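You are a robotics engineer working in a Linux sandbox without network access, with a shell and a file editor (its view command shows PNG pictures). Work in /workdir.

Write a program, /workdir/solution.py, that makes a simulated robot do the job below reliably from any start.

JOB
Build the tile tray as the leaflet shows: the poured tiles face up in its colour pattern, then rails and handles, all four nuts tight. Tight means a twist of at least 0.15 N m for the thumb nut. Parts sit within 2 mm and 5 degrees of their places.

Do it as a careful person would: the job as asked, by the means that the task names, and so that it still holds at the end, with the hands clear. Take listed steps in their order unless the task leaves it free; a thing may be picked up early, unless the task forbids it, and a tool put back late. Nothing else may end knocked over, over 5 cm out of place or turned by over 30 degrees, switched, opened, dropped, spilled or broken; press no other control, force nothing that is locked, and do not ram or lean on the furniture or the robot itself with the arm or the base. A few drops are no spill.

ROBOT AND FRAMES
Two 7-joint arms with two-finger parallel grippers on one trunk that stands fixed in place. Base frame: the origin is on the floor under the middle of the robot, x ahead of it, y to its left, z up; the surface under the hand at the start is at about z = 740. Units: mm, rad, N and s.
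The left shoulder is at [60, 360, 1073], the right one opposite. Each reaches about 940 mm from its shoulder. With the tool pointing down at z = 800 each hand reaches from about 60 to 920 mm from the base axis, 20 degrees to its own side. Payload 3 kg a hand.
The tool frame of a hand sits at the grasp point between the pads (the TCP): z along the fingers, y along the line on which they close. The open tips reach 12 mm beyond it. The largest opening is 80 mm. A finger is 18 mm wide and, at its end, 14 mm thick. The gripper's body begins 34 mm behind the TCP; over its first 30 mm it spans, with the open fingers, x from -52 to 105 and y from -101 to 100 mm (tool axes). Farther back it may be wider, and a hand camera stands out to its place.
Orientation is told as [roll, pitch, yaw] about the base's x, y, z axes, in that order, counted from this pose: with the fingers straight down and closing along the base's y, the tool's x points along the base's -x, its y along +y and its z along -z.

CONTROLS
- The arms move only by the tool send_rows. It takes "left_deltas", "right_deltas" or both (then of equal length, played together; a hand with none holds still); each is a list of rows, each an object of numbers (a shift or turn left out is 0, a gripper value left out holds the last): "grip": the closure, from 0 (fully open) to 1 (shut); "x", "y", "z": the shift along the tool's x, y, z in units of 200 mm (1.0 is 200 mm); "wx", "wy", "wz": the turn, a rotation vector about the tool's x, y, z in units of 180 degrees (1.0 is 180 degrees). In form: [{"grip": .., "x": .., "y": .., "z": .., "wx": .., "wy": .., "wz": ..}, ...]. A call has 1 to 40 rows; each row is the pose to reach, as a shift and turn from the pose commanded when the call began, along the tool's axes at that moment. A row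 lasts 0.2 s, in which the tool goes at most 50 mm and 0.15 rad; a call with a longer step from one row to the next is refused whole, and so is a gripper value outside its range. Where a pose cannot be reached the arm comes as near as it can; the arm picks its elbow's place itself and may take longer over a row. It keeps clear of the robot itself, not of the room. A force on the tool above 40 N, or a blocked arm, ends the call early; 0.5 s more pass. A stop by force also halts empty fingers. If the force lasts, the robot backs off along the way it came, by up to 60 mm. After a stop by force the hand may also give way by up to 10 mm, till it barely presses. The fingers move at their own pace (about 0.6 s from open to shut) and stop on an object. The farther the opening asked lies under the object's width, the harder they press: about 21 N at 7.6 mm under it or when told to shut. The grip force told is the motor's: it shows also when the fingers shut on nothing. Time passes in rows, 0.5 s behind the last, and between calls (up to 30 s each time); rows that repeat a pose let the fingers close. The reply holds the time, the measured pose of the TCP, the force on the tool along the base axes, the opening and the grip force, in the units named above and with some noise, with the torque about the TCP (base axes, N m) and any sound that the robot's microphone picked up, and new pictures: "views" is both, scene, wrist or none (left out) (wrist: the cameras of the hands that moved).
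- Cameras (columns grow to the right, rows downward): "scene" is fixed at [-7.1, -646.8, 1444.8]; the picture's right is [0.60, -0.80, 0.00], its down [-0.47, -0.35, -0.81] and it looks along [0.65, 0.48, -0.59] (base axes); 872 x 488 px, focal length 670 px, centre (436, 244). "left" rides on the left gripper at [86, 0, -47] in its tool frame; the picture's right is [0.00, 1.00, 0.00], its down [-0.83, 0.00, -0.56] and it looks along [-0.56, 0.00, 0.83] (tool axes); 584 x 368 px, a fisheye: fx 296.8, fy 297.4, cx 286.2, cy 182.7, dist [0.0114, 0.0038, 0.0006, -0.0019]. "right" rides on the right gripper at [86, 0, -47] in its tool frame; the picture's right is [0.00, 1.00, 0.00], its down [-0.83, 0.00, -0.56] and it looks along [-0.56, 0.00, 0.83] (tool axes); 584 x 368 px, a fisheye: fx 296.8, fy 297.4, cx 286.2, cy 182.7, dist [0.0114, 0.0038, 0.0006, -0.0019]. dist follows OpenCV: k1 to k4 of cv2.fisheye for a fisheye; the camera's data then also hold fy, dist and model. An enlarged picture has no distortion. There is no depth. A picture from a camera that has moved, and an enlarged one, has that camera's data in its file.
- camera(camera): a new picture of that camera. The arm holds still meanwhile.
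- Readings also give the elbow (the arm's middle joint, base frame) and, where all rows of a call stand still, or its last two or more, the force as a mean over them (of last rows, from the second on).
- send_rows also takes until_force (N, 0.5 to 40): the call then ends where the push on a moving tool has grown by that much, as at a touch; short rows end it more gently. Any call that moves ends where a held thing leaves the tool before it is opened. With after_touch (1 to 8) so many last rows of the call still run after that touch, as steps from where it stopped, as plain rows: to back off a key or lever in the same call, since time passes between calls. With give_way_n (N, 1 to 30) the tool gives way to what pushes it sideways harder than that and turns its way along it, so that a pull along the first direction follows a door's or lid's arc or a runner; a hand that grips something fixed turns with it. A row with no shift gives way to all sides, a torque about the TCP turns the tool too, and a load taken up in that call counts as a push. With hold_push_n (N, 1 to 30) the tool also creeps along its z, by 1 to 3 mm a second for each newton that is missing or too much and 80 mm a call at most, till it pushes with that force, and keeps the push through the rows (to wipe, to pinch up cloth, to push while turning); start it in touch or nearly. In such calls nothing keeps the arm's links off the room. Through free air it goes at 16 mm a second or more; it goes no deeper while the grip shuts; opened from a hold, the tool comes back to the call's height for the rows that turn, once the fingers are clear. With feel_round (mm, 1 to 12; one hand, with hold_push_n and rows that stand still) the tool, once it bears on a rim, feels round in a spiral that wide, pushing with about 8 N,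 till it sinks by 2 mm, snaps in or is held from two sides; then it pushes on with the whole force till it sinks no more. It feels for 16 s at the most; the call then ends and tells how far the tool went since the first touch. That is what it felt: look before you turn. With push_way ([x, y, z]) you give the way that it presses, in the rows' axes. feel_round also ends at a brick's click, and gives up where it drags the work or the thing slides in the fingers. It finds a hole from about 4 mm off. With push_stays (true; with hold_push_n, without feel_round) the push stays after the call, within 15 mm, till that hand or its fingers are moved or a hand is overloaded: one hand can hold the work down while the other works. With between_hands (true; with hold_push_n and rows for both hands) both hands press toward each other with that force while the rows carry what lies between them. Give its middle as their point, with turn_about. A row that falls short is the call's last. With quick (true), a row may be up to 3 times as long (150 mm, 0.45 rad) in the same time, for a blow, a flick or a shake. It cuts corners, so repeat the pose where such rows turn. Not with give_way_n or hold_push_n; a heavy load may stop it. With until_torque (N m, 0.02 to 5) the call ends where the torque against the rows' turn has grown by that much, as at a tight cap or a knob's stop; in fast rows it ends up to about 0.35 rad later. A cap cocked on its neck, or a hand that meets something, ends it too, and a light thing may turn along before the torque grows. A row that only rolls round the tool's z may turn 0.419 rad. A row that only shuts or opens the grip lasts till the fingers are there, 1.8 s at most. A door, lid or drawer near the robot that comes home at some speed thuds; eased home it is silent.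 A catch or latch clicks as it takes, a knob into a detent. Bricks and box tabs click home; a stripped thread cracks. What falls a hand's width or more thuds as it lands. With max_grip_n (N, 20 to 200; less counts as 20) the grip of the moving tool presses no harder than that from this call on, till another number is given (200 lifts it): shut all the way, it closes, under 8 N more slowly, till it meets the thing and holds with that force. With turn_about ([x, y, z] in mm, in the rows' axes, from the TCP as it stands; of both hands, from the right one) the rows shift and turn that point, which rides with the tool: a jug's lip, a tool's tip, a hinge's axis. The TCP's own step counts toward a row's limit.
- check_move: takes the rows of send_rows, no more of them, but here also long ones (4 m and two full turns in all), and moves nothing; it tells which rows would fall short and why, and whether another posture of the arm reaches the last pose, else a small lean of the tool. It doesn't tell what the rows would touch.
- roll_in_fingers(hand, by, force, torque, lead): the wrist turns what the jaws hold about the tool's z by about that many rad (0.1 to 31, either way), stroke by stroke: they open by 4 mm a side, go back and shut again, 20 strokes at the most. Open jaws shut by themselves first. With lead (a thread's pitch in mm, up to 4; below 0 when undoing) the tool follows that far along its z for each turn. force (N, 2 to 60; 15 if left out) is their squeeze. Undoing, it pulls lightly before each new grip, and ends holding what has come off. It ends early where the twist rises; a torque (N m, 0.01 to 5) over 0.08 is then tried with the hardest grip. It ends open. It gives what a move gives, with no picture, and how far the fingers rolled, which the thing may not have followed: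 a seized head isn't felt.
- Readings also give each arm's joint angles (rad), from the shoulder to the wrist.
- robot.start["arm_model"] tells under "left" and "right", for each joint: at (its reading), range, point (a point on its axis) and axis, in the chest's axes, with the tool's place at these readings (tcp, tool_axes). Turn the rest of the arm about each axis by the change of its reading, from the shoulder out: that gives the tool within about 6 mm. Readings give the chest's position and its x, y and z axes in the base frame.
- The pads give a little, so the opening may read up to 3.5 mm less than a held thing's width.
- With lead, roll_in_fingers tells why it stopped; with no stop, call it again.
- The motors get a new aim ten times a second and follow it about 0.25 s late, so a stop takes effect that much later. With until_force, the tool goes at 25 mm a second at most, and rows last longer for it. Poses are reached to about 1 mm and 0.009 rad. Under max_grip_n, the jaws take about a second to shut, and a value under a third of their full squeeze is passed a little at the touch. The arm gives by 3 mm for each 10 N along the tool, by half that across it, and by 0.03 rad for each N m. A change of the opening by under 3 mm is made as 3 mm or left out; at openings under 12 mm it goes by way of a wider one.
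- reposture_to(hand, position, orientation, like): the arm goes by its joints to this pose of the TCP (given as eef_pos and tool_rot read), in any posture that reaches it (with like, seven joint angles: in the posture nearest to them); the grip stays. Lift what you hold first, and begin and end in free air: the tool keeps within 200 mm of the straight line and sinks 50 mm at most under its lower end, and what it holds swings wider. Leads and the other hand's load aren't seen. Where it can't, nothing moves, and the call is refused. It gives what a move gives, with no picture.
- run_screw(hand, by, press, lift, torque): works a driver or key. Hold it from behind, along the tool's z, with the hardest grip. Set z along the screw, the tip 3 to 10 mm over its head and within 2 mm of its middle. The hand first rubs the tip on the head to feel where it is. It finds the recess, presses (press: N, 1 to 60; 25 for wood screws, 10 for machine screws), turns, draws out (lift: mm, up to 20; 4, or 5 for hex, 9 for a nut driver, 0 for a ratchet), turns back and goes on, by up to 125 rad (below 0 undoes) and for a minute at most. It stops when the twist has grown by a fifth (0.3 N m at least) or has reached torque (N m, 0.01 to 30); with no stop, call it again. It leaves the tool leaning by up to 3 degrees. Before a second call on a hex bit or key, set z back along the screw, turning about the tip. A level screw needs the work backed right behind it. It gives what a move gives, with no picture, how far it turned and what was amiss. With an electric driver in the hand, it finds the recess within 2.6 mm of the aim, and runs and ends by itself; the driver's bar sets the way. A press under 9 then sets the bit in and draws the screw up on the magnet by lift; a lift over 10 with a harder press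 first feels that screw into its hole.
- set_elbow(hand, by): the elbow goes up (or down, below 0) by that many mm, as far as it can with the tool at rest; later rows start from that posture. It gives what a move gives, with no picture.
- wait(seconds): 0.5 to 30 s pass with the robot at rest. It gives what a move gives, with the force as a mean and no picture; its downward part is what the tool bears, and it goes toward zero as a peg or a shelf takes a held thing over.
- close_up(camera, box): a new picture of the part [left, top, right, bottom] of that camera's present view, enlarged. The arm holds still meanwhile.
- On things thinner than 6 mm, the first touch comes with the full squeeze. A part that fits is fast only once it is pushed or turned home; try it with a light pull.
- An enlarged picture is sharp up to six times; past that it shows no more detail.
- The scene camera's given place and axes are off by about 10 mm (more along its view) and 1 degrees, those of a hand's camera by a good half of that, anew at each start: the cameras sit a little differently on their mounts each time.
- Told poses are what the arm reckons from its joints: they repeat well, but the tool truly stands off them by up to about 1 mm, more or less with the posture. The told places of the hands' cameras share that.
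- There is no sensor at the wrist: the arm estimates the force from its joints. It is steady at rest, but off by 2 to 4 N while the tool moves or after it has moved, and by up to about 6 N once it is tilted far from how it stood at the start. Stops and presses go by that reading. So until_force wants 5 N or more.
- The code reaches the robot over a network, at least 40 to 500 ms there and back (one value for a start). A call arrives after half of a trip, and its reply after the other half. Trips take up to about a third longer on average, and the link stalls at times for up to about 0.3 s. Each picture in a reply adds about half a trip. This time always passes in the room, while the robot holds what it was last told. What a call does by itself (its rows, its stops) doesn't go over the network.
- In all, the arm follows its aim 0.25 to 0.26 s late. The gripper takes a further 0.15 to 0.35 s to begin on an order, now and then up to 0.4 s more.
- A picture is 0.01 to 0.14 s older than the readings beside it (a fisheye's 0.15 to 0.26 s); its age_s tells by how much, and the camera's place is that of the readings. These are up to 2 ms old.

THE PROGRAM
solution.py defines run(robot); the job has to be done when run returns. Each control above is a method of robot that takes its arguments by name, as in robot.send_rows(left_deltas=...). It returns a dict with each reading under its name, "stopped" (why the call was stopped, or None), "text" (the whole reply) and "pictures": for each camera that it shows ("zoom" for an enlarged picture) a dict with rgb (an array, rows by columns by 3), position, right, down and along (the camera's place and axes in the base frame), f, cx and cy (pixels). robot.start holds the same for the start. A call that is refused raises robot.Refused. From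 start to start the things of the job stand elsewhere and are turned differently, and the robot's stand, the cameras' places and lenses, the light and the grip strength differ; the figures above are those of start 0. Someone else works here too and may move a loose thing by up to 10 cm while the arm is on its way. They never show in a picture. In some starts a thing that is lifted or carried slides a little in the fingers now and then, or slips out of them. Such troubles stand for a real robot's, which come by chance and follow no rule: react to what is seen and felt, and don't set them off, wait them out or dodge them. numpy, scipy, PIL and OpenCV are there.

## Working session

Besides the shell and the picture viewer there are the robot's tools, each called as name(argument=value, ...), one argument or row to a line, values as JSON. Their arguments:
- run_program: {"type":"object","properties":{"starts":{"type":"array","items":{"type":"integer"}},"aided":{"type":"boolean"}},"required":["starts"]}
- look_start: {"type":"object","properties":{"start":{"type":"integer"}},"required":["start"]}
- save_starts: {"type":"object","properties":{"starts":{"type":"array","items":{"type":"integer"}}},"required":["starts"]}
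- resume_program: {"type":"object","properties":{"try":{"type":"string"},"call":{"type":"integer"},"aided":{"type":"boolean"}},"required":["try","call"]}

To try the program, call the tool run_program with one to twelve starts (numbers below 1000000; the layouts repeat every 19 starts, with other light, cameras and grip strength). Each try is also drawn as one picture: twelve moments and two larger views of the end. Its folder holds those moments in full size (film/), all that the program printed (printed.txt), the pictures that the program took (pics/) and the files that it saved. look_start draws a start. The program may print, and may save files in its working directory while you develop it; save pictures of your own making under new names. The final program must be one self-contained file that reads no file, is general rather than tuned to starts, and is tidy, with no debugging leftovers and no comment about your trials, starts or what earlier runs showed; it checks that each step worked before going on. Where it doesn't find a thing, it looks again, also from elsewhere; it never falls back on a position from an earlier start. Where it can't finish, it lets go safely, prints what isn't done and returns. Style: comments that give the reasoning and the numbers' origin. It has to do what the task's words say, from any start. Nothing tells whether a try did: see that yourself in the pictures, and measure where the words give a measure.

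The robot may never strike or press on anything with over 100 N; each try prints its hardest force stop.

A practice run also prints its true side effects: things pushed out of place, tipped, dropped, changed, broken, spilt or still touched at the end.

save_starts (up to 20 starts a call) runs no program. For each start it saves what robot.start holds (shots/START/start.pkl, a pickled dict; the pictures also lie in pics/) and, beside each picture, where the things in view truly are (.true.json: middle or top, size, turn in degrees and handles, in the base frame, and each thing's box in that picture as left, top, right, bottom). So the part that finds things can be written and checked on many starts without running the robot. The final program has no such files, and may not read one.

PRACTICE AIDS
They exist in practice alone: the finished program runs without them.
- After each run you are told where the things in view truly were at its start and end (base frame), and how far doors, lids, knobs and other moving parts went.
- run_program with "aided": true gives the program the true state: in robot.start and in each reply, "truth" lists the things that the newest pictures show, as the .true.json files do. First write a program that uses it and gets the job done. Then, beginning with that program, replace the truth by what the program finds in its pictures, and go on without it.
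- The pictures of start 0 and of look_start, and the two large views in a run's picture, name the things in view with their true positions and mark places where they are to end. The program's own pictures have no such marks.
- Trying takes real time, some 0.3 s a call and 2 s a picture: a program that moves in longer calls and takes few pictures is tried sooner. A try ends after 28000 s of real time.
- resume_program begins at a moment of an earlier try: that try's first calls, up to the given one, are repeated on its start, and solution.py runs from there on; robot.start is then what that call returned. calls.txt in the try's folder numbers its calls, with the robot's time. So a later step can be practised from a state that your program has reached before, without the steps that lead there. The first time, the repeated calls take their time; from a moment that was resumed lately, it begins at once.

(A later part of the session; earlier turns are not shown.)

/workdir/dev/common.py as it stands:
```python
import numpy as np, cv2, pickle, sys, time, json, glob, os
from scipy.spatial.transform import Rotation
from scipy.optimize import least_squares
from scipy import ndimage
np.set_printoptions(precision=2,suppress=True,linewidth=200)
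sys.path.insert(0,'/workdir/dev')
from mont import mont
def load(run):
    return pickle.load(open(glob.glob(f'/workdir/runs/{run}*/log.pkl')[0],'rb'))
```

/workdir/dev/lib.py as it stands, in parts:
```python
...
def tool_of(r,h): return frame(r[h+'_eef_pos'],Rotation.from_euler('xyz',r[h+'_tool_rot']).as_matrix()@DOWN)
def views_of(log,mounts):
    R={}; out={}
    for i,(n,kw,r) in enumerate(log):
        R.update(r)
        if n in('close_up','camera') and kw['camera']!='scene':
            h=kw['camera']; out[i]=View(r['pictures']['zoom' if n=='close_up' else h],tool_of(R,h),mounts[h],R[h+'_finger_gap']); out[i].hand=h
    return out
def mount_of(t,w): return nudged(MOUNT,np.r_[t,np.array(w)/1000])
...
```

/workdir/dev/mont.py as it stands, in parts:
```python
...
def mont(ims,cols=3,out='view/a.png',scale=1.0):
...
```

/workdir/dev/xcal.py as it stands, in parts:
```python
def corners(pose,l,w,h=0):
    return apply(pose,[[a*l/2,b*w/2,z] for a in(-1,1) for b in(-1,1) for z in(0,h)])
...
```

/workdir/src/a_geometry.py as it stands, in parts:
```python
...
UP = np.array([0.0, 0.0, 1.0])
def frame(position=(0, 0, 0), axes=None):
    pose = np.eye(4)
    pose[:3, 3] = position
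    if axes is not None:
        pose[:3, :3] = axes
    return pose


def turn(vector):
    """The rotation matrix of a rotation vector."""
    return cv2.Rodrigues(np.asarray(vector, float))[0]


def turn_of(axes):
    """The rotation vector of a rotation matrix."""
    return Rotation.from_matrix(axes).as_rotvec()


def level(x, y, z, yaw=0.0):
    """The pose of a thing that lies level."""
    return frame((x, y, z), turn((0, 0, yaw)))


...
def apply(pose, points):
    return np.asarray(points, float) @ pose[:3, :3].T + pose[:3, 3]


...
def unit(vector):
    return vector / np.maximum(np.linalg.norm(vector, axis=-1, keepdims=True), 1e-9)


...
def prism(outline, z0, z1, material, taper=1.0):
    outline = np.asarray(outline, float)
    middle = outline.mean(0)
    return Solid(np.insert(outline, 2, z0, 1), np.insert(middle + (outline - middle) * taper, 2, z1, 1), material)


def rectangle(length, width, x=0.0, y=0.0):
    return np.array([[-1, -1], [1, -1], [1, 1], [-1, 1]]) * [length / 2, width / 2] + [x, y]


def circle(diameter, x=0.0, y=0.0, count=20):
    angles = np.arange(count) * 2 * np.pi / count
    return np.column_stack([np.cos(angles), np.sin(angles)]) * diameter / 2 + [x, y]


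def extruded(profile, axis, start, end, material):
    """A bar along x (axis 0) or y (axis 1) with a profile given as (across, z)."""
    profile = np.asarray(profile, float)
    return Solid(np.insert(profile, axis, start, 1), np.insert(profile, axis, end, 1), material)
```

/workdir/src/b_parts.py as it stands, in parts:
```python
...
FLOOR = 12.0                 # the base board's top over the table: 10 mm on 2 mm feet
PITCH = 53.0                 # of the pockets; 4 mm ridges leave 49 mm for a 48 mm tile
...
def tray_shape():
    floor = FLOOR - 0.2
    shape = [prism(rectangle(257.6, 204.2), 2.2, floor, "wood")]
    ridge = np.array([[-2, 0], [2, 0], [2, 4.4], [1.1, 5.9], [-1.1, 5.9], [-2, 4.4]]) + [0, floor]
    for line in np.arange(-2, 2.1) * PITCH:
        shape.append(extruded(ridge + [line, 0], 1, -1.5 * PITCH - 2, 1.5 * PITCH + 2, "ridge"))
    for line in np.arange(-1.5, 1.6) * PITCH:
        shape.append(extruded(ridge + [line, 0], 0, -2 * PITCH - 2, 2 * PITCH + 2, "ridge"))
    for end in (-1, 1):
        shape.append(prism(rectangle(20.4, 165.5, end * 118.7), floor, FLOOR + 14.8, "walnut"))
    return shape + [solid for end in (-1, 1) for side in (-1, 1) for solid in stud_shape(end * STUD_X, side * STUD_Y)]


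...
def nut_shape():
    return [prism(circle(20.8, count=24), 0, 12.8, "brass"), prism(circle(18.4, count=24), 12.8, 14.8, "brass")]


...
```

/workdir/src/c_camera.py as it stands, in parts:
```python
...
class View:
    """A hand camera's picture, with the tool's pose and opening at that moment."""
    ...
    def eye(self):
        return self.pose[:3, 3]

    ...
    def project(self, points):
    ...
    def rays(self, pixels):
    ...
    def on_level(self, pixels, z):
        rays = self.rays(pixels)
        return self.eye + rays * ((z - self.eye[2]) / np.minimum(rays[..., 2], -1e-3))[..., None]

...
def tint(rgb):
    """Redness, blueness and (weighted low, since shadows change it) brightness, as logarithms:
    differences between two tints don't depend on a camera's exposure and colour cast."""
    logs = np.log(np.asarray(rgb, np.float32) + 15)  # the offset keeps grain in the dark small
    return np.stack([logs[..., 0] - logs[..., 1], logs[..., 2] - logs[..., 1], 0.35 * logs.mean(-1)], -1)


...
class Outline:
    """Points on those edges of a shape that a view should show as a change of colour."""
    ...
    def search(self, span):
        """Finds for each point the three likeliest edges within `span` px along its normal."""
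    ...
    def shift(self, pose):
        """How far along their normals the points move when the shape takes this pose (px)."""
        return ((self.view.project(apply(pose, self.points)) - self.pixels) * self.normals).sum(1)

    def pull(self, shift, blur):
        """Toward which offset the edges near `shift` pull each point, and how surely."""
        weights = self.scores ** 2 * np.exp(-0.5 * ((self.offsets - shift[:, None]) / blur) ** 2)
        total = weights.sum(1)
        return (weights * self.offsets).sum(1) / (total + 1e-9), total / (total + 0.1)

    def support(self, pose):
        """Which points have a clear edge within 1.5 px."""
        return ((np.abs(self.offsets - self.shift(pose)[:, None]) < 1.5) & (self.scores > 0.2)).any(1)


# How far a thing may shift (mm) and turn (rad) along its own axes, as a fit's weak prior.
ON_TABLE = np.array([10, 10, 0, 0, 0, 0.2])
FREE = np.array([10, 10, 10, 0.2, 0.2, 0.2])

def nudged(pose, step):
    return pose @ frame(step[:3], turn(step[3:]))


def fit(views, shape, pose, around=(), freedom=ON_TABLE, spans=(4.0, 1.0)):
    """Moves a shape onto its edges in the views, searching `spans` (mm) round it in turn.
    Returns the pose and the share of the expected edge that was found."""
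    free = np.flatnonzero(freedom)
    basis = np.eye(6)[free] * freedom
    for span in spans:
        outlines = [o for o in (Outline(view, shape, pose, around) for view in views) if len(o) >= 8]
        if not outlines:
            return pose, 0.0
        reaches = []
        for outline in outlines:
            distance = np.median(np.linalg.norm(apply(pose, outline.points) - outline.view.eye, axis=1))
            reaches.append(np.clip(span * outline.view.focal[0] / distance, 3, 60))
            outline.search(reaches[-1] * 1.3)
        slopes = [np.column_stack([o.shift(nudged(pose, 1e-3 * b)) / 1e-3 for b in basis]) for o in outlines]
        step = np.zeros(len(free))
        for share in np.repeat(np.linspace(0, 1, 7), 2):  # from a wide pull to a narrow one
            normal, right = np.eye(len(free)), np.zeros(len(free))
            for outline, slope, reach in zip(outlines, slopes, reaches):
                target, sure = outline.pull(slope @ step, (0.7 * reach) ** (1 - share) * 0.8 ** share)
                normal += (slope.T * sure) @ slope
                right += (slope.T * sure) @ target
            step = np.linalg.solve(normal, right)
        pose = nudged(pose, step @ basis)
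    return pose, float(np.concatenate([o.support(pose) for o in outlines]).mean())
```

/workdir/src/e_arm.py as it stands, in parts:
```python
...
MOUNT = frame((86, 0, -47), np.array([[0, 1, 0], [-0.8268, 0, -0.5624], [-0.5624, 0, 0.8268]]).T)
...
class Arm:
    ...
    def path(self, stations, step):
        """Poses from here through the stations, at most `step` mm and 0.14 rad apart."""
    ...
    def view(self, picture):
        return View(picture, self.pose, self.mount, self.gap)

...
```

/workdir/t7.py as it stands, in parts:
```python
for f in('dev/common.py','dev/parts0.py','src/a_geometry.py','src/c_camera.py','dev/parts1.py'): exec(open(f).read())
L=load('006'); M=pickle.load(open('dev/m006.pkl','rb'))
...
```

View /workdir/view/a.png

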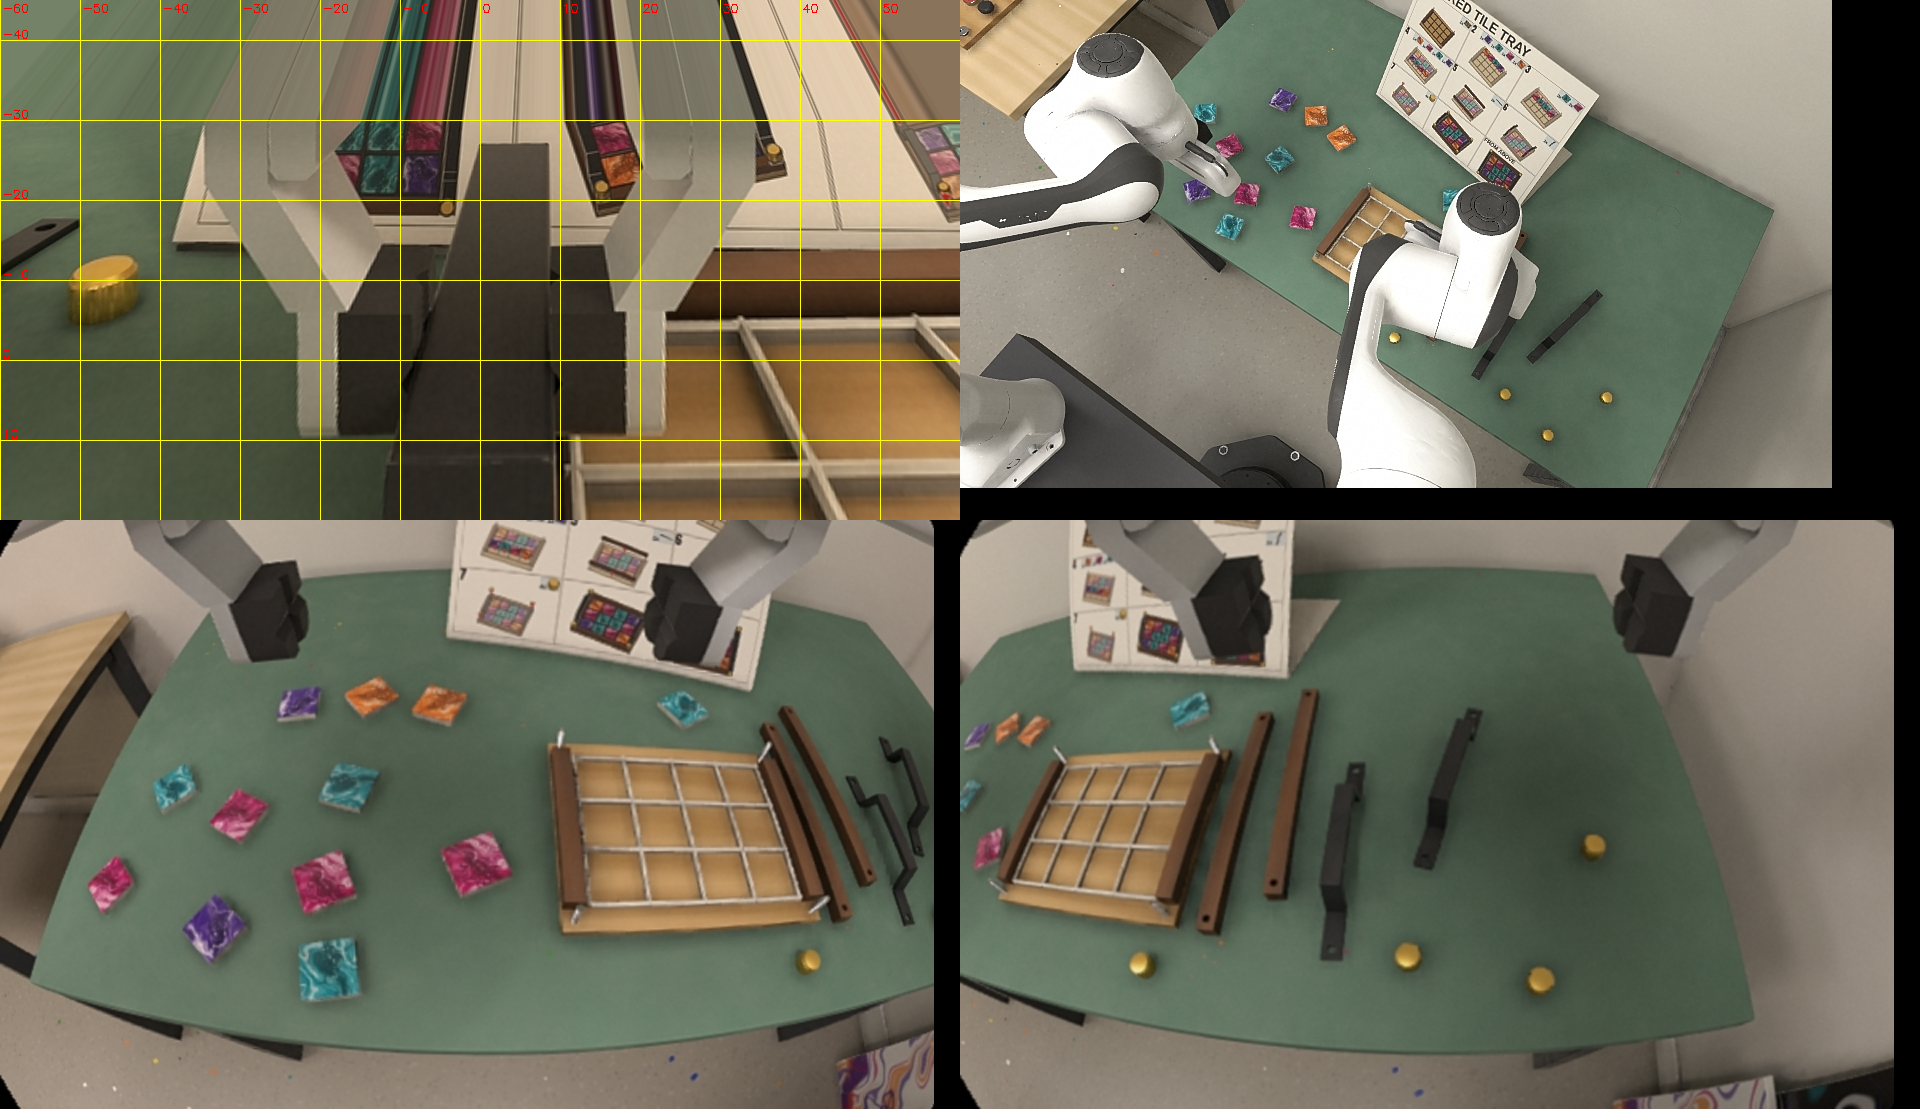

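```bash
cd /workdir && cat > t1.py <<'E'
import sys; sys.path.insert(0,'dev')
from lib import *
log=load('007_start97')
tag,r,pics=log[3]
VL=View(pics['left'],tool_of(r,'left'),MOUNT,80); VR=View(pics['right'],tool_of(r,'right'),MOUNT,80)
def px(x,y,ox): return np.array([583-((x-ox+0.5)/1.6-0.5),367-((y-520+0.5)/1.6-0.5)])
A=VL.on_level(px(446,638,0),740); B=VL.on_level(px(752,690,0),740); print(A,B,np.linalg.norm(A-B))
A2=VR.on_level(px(1074,671,960),740); B2=VR.on_level(px(1290,678,960),740); C2=VR.on_level(px(1340,600,960),740); print(A2,B2,np.linalg.norm(A2-B2),np.linalg.norm(C2-B2))
u=unit(B-A); n=np.cross(UP,u)
def onside(v,p,corner):
    r=v.rays(p); t=((corner-v.eye)@u)/(r@u); q=v.eye+t*r-corner; return q@n,q[2],np.degrees(np.arctan2(q@n,q[2]))
print(onside(VL,px(459,522,0),A),onside(VL,px(770,598,0),B),onside(VR,px(1293,522,960),B2),onside(VR,px(1069,522,960),A2))
p=pickle.load(open('shots/2/start.pkl','rb'))['pictures']['scene']
S=View(p,frame(p['position'],np.column_stack([p['right'],p['down'],p['along']])),np.eye(4),80)
A3=S.on_level(np.array([1377-960,97.]),740); print(A3)
r=S.rays(np.array([1598-960,97.])); 
# top right corner: on the side plane
print(onside(S,np.array([1598-960,97.]),B+(A3-A)))
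E
python3 t1.py
```

```text
[1010.72  201.68  740.  ] [ 929.61 -213.48  740.  ] 423.0115465766176
[1005.55  188.61  740.  ] [ 928.47 -219.3   740.  ] 415.13378317579065 191.17923221543919
(np.float64(93.69197675323096), np.float64(131.57782639439733), np.float64(35.45334078170445)) (np.float64(65.08738274903965), np.float64(111.46257624488157), np.float64(30.282336444749166)) (np.float64(87.42242193928242), np.float64(172.03329341573567), np.float64(26.938380954609162)) (np.float64(120.7138991143467), np.float64(212.9650219593742), np.float64(29.545648723272947))
[1007.08  195.63  740.  ]
(np.float64(111.90201805683486), np.float64(308.76580360371554), np.float64(19.921384184181306))
```

```bash
cd /workdir && python3 - <<'E'
s=open('src/c_camera.py').read()
i=s.index('def fit(views')
s=s[:i]+'''def fit(view, shape, pose, around=(), freedom=ON_TABLE, spans=(4.0, 1.5)):
    """Moves a shape onto its edges in a view, searching `spans` (mm) round it in turn.
    Returns the pose and the share of the expected edge that was found."""
    basis = np.diag(freedom)[np.flatnonzero(freedom)]
    first, total = pose, np.zeros(len(basis))
    for span in spans:
        outline = Outline(view, shape, pose, around)
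        if len(outline) < 8:
            return pose, 0.0
        scale = view.focal[0] / np.median(np.linalg.norm(apply(pose, outline.points) - view.eye, axis=1))
        reach = np.clip(span * scale, 3, 60)
        outline.search(reach * 1.3)
        slope = np.column_stack([outline.shift(nudged(first, (total + 1e-3 * e) @ basis)) / 1e-3
                                 for e in np.eye(len(basis))])
        # The points of one edge share its bias, so each counts as no surer than 1.5 mm.
        weight = 1 / (0.5 + (1.5 * scale) ** 2)
        step = np.zeros(len(basis))
        for share in np.repeat(np.linspace(0, 1, 7), 2):  # from a wide pull to a narrow one
            target, sure = outline.pull(slope @ step, (0.7 * reach) ** (1 - share) * 0.8 ** share)
            weighed = slope.T * sure * weight
            step = np.linalg.solve(weighed @ slope + np.eye(len(basis)), weighed @ target - total)
        total = total + step
        pose = nudged(first, total @ basis)
    return pose, float(outline.support(pose).mean())
'''
s=s.replace('''# How far a thing may shift (mm) and turn (rad) along its own axes, as a fit's weak prior.
ON_TABLE = np.array([10, 10, 0, 0, 0, 0.2])
FREE = np.array([10, 10, 10, 0.2, 0.2, 0.2])''','''# How far a thing is likely to shift (mm) and turn (rad) along its own axes: a fit's prior.
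ON_TABLE = np.array([20, 20, 0, 0, 0, 0.4])
FREE = np.array([20, 20, 20, 0.4, 0.4, 0.4])''')
open('src/c_camera.py','w').write(s)
E
cat > t1.py <<'E'
import sys; sys.path.insert(0,'dev')
from lib import *
sets=[]
log=load('009_start32'); V=views_of(log,{'left':mount_of([-4.38,7.66,-3.73],[-0.38,4.1,-9.38]),'right':mount_of([8.81,-1.12,-10.73],[1.71,-5.79,6.73])})
T=level(551.3,18.2,740,np.radians(-92.55))
vs=[V[k] for k in(3,5,7,69)]
log=load('008'); V=views_of(log,{'left':mount_of([-5.97,2.24,-4.75],[-6.47,3.82,1.11]),'right':MOUNT})
vs+=[V[k] for k in(3,5,7,19,21,23,25,28)]
def tray(d):
    floor=d['floor']
    shape=[prism(rectangle(d['L'],d['W']),d['z0'],floor,'wood')]
    ridge=np.array([[-d['rw'],0],[d['rw'],0],[d['rw'],d['rh1']],[d['rt'],d['rh']],[-d['rt'],d['rh']],[-d['rw'],d['rh1']]])+[0,floor]
    for line in np.arange(-2,2.1)*PITCH: shape.append(extruded(ridge+[line,0],1,-1.5*PITCH-2,1.5*PITCH+2,'ridge'))
    for line in np.arange(-1.5,1.6)*PITCH: shape.append(extruded(ridge+[line,0],0,-2*PITCH-2,2*PITCH+2,'ridge'))
    for end in(-1,1): shape.append(prism(rectangle(d['xo']-d['xi'],d['el'],end*(d['xo']+d['xi'])/2),floor,d['eh'],'walnut'))
    for a in(-1,1):
        for b in(-1,1):
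            o=circle(d['sd'],a*d['sx'],b*d['sy'],12); shape+=[prism(o,floor,d['st']-1.5,'steel'),prism(o,d['st']-1.5,d['st'],'steel',0.6)]
    return shape
d=dict(floor=11.8,L=257.6,W=204.2,z0=2.2,rw=2,rh1=4.4,rt=1.1,rh=5.9,xo=128.9,xi=108.5,el=165.5,eh=26.8,sd=6,sx=119,sy=93,st=40.8)
def fit_dims(vs,make,d,keys,poses,its=4,free=FREE,around=lambda i:()):
    for it in range(its):
        J=[];r=[];n=len(keys);sup=[]
        for i,v in enumerate(vs):
            poses[i],s=fit(v,make(d),poses[i],around(i),freedom=free,spans=(3,1.5) if it==0 else (1.5,)); sup.append(s)
            sh=make(d); o=Outline(v,sh,poses[i],around(i)); o.search(6); t,w=o.pull(np.zeros(len(o)),2.5 if it<2 else 1.2)
            cols=[]
            for k in keys:
                sh2=make({**d,k:d[k]+0.01}); P=o.points.copy()
                for j in np.unique(o.owners):
                    m=o.owners==j; a=sh[j].corners[sh[j].edges]; b=sh2[j].corners[sh2[j].edges]
                    u=a[:,1]-a[:,0]; f=np.clip(((P[m][:,None]-a[:,0])*u).sum(-1)/(u*u).sum(-1),0,1)
                    e=np.linalg.norm(a[:,0]+f[...,None]*u-P[m][:,None],axis=-1).argmin(1); f=f[np.arange(len(e)),e][:,None]
                    P[m]=b[e,0]*(1-f)+b[e,1]*f
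                cols.append(((v.project(apply(poses[i],P))-o.pixels)*o.normals).sum(1)/0.01)
            A=np.column_stack(cols)*np.sqrt(w)[:,None]; t=t*np.sqrt(w)
            B=np.column_stack([o.shift(nudged(poses[i],1e-4*b))/1e-4 for b in np.diag(free)[free>0]])*np.sqrt(w)[:,None]
            Q,_=np.linalg.qr(B); J.append(A-Q@(Q.T@A)); r.append(t-Q@(Q.T@t))
        J=np.vstack(J); r=np.concatenate(r); x=np.linalg.solve(J.T@J+30*np.eye(n),J.T@r)
        for k,e in zip(keys,x): d[k]=round(float(d[k]+e),2)
        print(d,np.array(sup))
    return d,poses
if __name__=='__main__':
    d,poses=fit_dims(vs,tray,d,[k for k in d if k!='floor'],[T]*len(vs),5)
    for p in poses: print(p[:3,3],turn_of(p[:3,:3]@T[:3,:3].T)*1000)
E
cp t1.py dev/dims.py; python3 t1.py
```

```text
{'floor': 11.8, 'L': 257.71, 'W': 204.16, 'z0': 1.55, 'rw': 2.05, 'rh1': 4.25, 'rt': 1.06, 'rh': 5.8, 'xo': 128.86, 'xi': 109.32, 'el': 165.87, 'eh': 26.0, 'sd': 6.05, 'sx': 118.97, 'sy': 93.08, 'st': 40.63} [0.84 0.92 0.91 0.77 0.88 0.93 0.94 0.71 0.72 0.71 0.7  0.81]
{'floor': 11.8, 'L': 257.76, 'W': 204.2, 'z0': 1.38, 'rw': 2.07, 'rh1': 4.27, 'rt': 0.99, 'rh': 5.84, 'xo': 128.91, 'xi': 109.57, 'el': 166.01, 'eh': 25.9, 'sd': 6.07, 'sx': 119.01, 'sy': 93.13, 'st': 40.58} [0.85 0.94 0.92 0.79 0.89 0.96 0.93 0.8  0.81 0.81 0.79 0.86]
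{'floor': 11.8, 'L': 257.77, 'W': 204.21, 'z0': 1.48, 'rw': 2.08, 'rh1': 4.22, 'rt': 1.0, 'rh': 5.84, 'xo': 128.81, 'xi': 109.82, 'el': 165.93, 'eh': 26.25, 'sd': 6.12, 'sx': 119.0, 'sy': 93.14, 'st': 40.64} [0.86 0.92 0.93 0.84 0.91 0.95 0.94 0.77 0.76 0.74 0.7  0.86]
{'floor': 11.8, 'L': 257.83, 'W': 204.22, 'z0': 1.58, 'rw': 2.08, 'rh1': 4.22, 'rt': 1.02, 'rh': 5.83, 'xo': 128.82, 'xi': 109.9, 'el': 165.89, 'eh': 26.35, 'sd': 6.11, 'sx': 119.0, 'sy': 93.15, 'st': 40.68} [0.85 0.94 0.94 0.85 0.89 0.96 0.94 0.79 0.79 0.79 0.77 0.86]
{'floor': 11.8, 'L': 257.86, 'W': 204.23, 'z0': 1.64, 'rw': 2.08, 'rh1': 4.22, 'rt': 1.03, 'rh': 5.83, 'xo': 128.82, 'xi': 109.91, 'el': 165.87, 'eh': 26.37, 'sd': 6.11, 'sx': 119.0, 'sy': 93.15, 'st': 40.69} [0.85 0.94 0.93 0.84 0.89 0.96 0.94 0.77 0.76 0.75 0.72 0.85]
[551.78  18.03 740.23] [ 0.27 -0.3   1.48]
[551.4   17.93 740.21] [-0.33  0.17  1.49]
[551.64  18.24 740.15] [ 0.52  1.36 -1.45]
[551.3   18.22 740.38] [ 0.19 -1.03 -0.37]
[551.98  17.27 739.68] [-0.05 -1.84  1.57]
[551.89  17.04 739.85] [-0.56 -0.45  0.55]
[551.88  17.31 739.81] [-1.83  1.71  2.8 ]
[552.03  16.84 739.7 ] [-2.13 -5.44  3.37]
[551.92  16.9  739.56] [-0.56 -5.29  3.31]
[552.05  16.82 739.81] [-1.76 -5.51  3.77]
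[551.88  16.86 739.6 ] [-0.13 -4.2   3.37]
[552.    16.99 739.87] [-0.99 -2.21  1.38]
```

```bash
cd /workdir && python3 - <<'E'
s=open('src/b_parts.py').read()
s=s.replace('prism(rectangle(257.6, 204.2), 2.2, floor, "wood")','prism(rectangle(257.8, 204.2), 1.7, floor, "wood")')
s=s.replace('[2, 4.4], [1.1, 5.9], [-1.1, 5.9], [-2, 4.4]','[2, 4.2], [1, 5.9], [-1, 5.9], [-2, 4.2]')
s=s.replace('prism(rectangle(20.4, 165.5, end * 118.7), floor, FLOOR + 14.8, "walnut")','prism(rectangle(19, 166, end * 119.3), floor, FLOOR + 14.5, "walnut")')
s=s.replace('prism(circle(18.4, count=24), 12.8, 14.8, "brass")','prism(circle(18.2, count=24), 12.8, 15, "brass")')
open('src/b_parts.py','w').write(s)
E
cat > t2.py <<'E'
import sys; sys.path.insert(0,'dev')
from lib import *
PROT={'table':[(105,135,108),(45,60,46),(70,92,72),(165,188,162)],
'wood':[(185,148,92),(125,103,52)],
'white':[(195,193,180),(140,132,114),(125,122,115)],
'walnut':[(125,88,64),(62,48,34)],
'strap':[(58,56,54),(32,33,30),(80,78,76)],
'brass':[(215,172,62),(110,95,25),(240,215,110)],
'orange':[(215,130,60),(160,85,35)],
'magenta':[(190,65,110),(205,130,155),(120,30,65)],
'teal':[(55,145,148),(125,180,178),(25,85,90)],
'purple':[(110,72,150),(150,125,175),(60,40,100)]}
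names=list(PROT); P=np.array([c for n in names for c in PROT[n]]); own=np.array([i for i,n in enumerate(names) for c in PROT[n]])
PT=tint(P)-tint(P[0])
show=np.array([(0,90,0),(190,160,110),(255,255,255),(120,50,20),(0,0,0),(255,255,0),(255,120,0),(255,0,140),(0,220,220),(110,0,220)],np.uint8)
def table_tint(t):
    t=t[::3,::3].reshape(-1,3); g=t[(t[:,0]<-0.05)&(t[:,1]<0.05)]
    m=np.median(g,0)
    for _ in range(3): m=np.median(g[np.linalg.norm((g-m)[:,:2],axis=1)<0.12],0)
    return m
def labels(rgb):
    t=tint(cv2.GaussianBlur(rgb,(0,0),0.8)); m=table_tint(t); print(m)
    d=((t-m)@PT.T*2-(PT**2).sum(1))
    return own[d.argmax(-1)]
ims=[]
for s in (95,96,97,98,99,100,101,102,103,104):
    log=load(f'007_start{s}')
    tag,r,pics=log[3]
    for h in('left','right'):
        L=labels(pics[h]['rgb']); 
        if (s+(h=='left'))%2 or s>102: ims.append(show[L][::-1,::-1,::-1].copy())
mont(ims,3)
E
python3 t2.py | tr '\n' ' '
```

```text
[-0.14 -0.21  1.69] [-0.12 -0.22  1.64] [-0.17 -0.17  1.68] [-0.16 -0.16  1.7 ] [-0.14 -0.16  1.65] [-0.15 -0.17  1.59] [-0.14 -0.21  1.69] [-0.13 -0.24  1.63] [-0.16 -0.19  1.7 ] [-0.13 -0.19  1.67] [-0.16 -0.19  1.72] [-0.15 -0.2   1.61] [-0.16 -0.17  1.72] [-0.21 -0.15  1.67] [-0.16 -0.18  1.64] [-0.13 -0.22  1.62] [-0.17 -0.17  1.56] [-0.15 -0.18  1.67] [-0.16 -0.13  1.72] [-0.17 -0.15  1.66] 
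```

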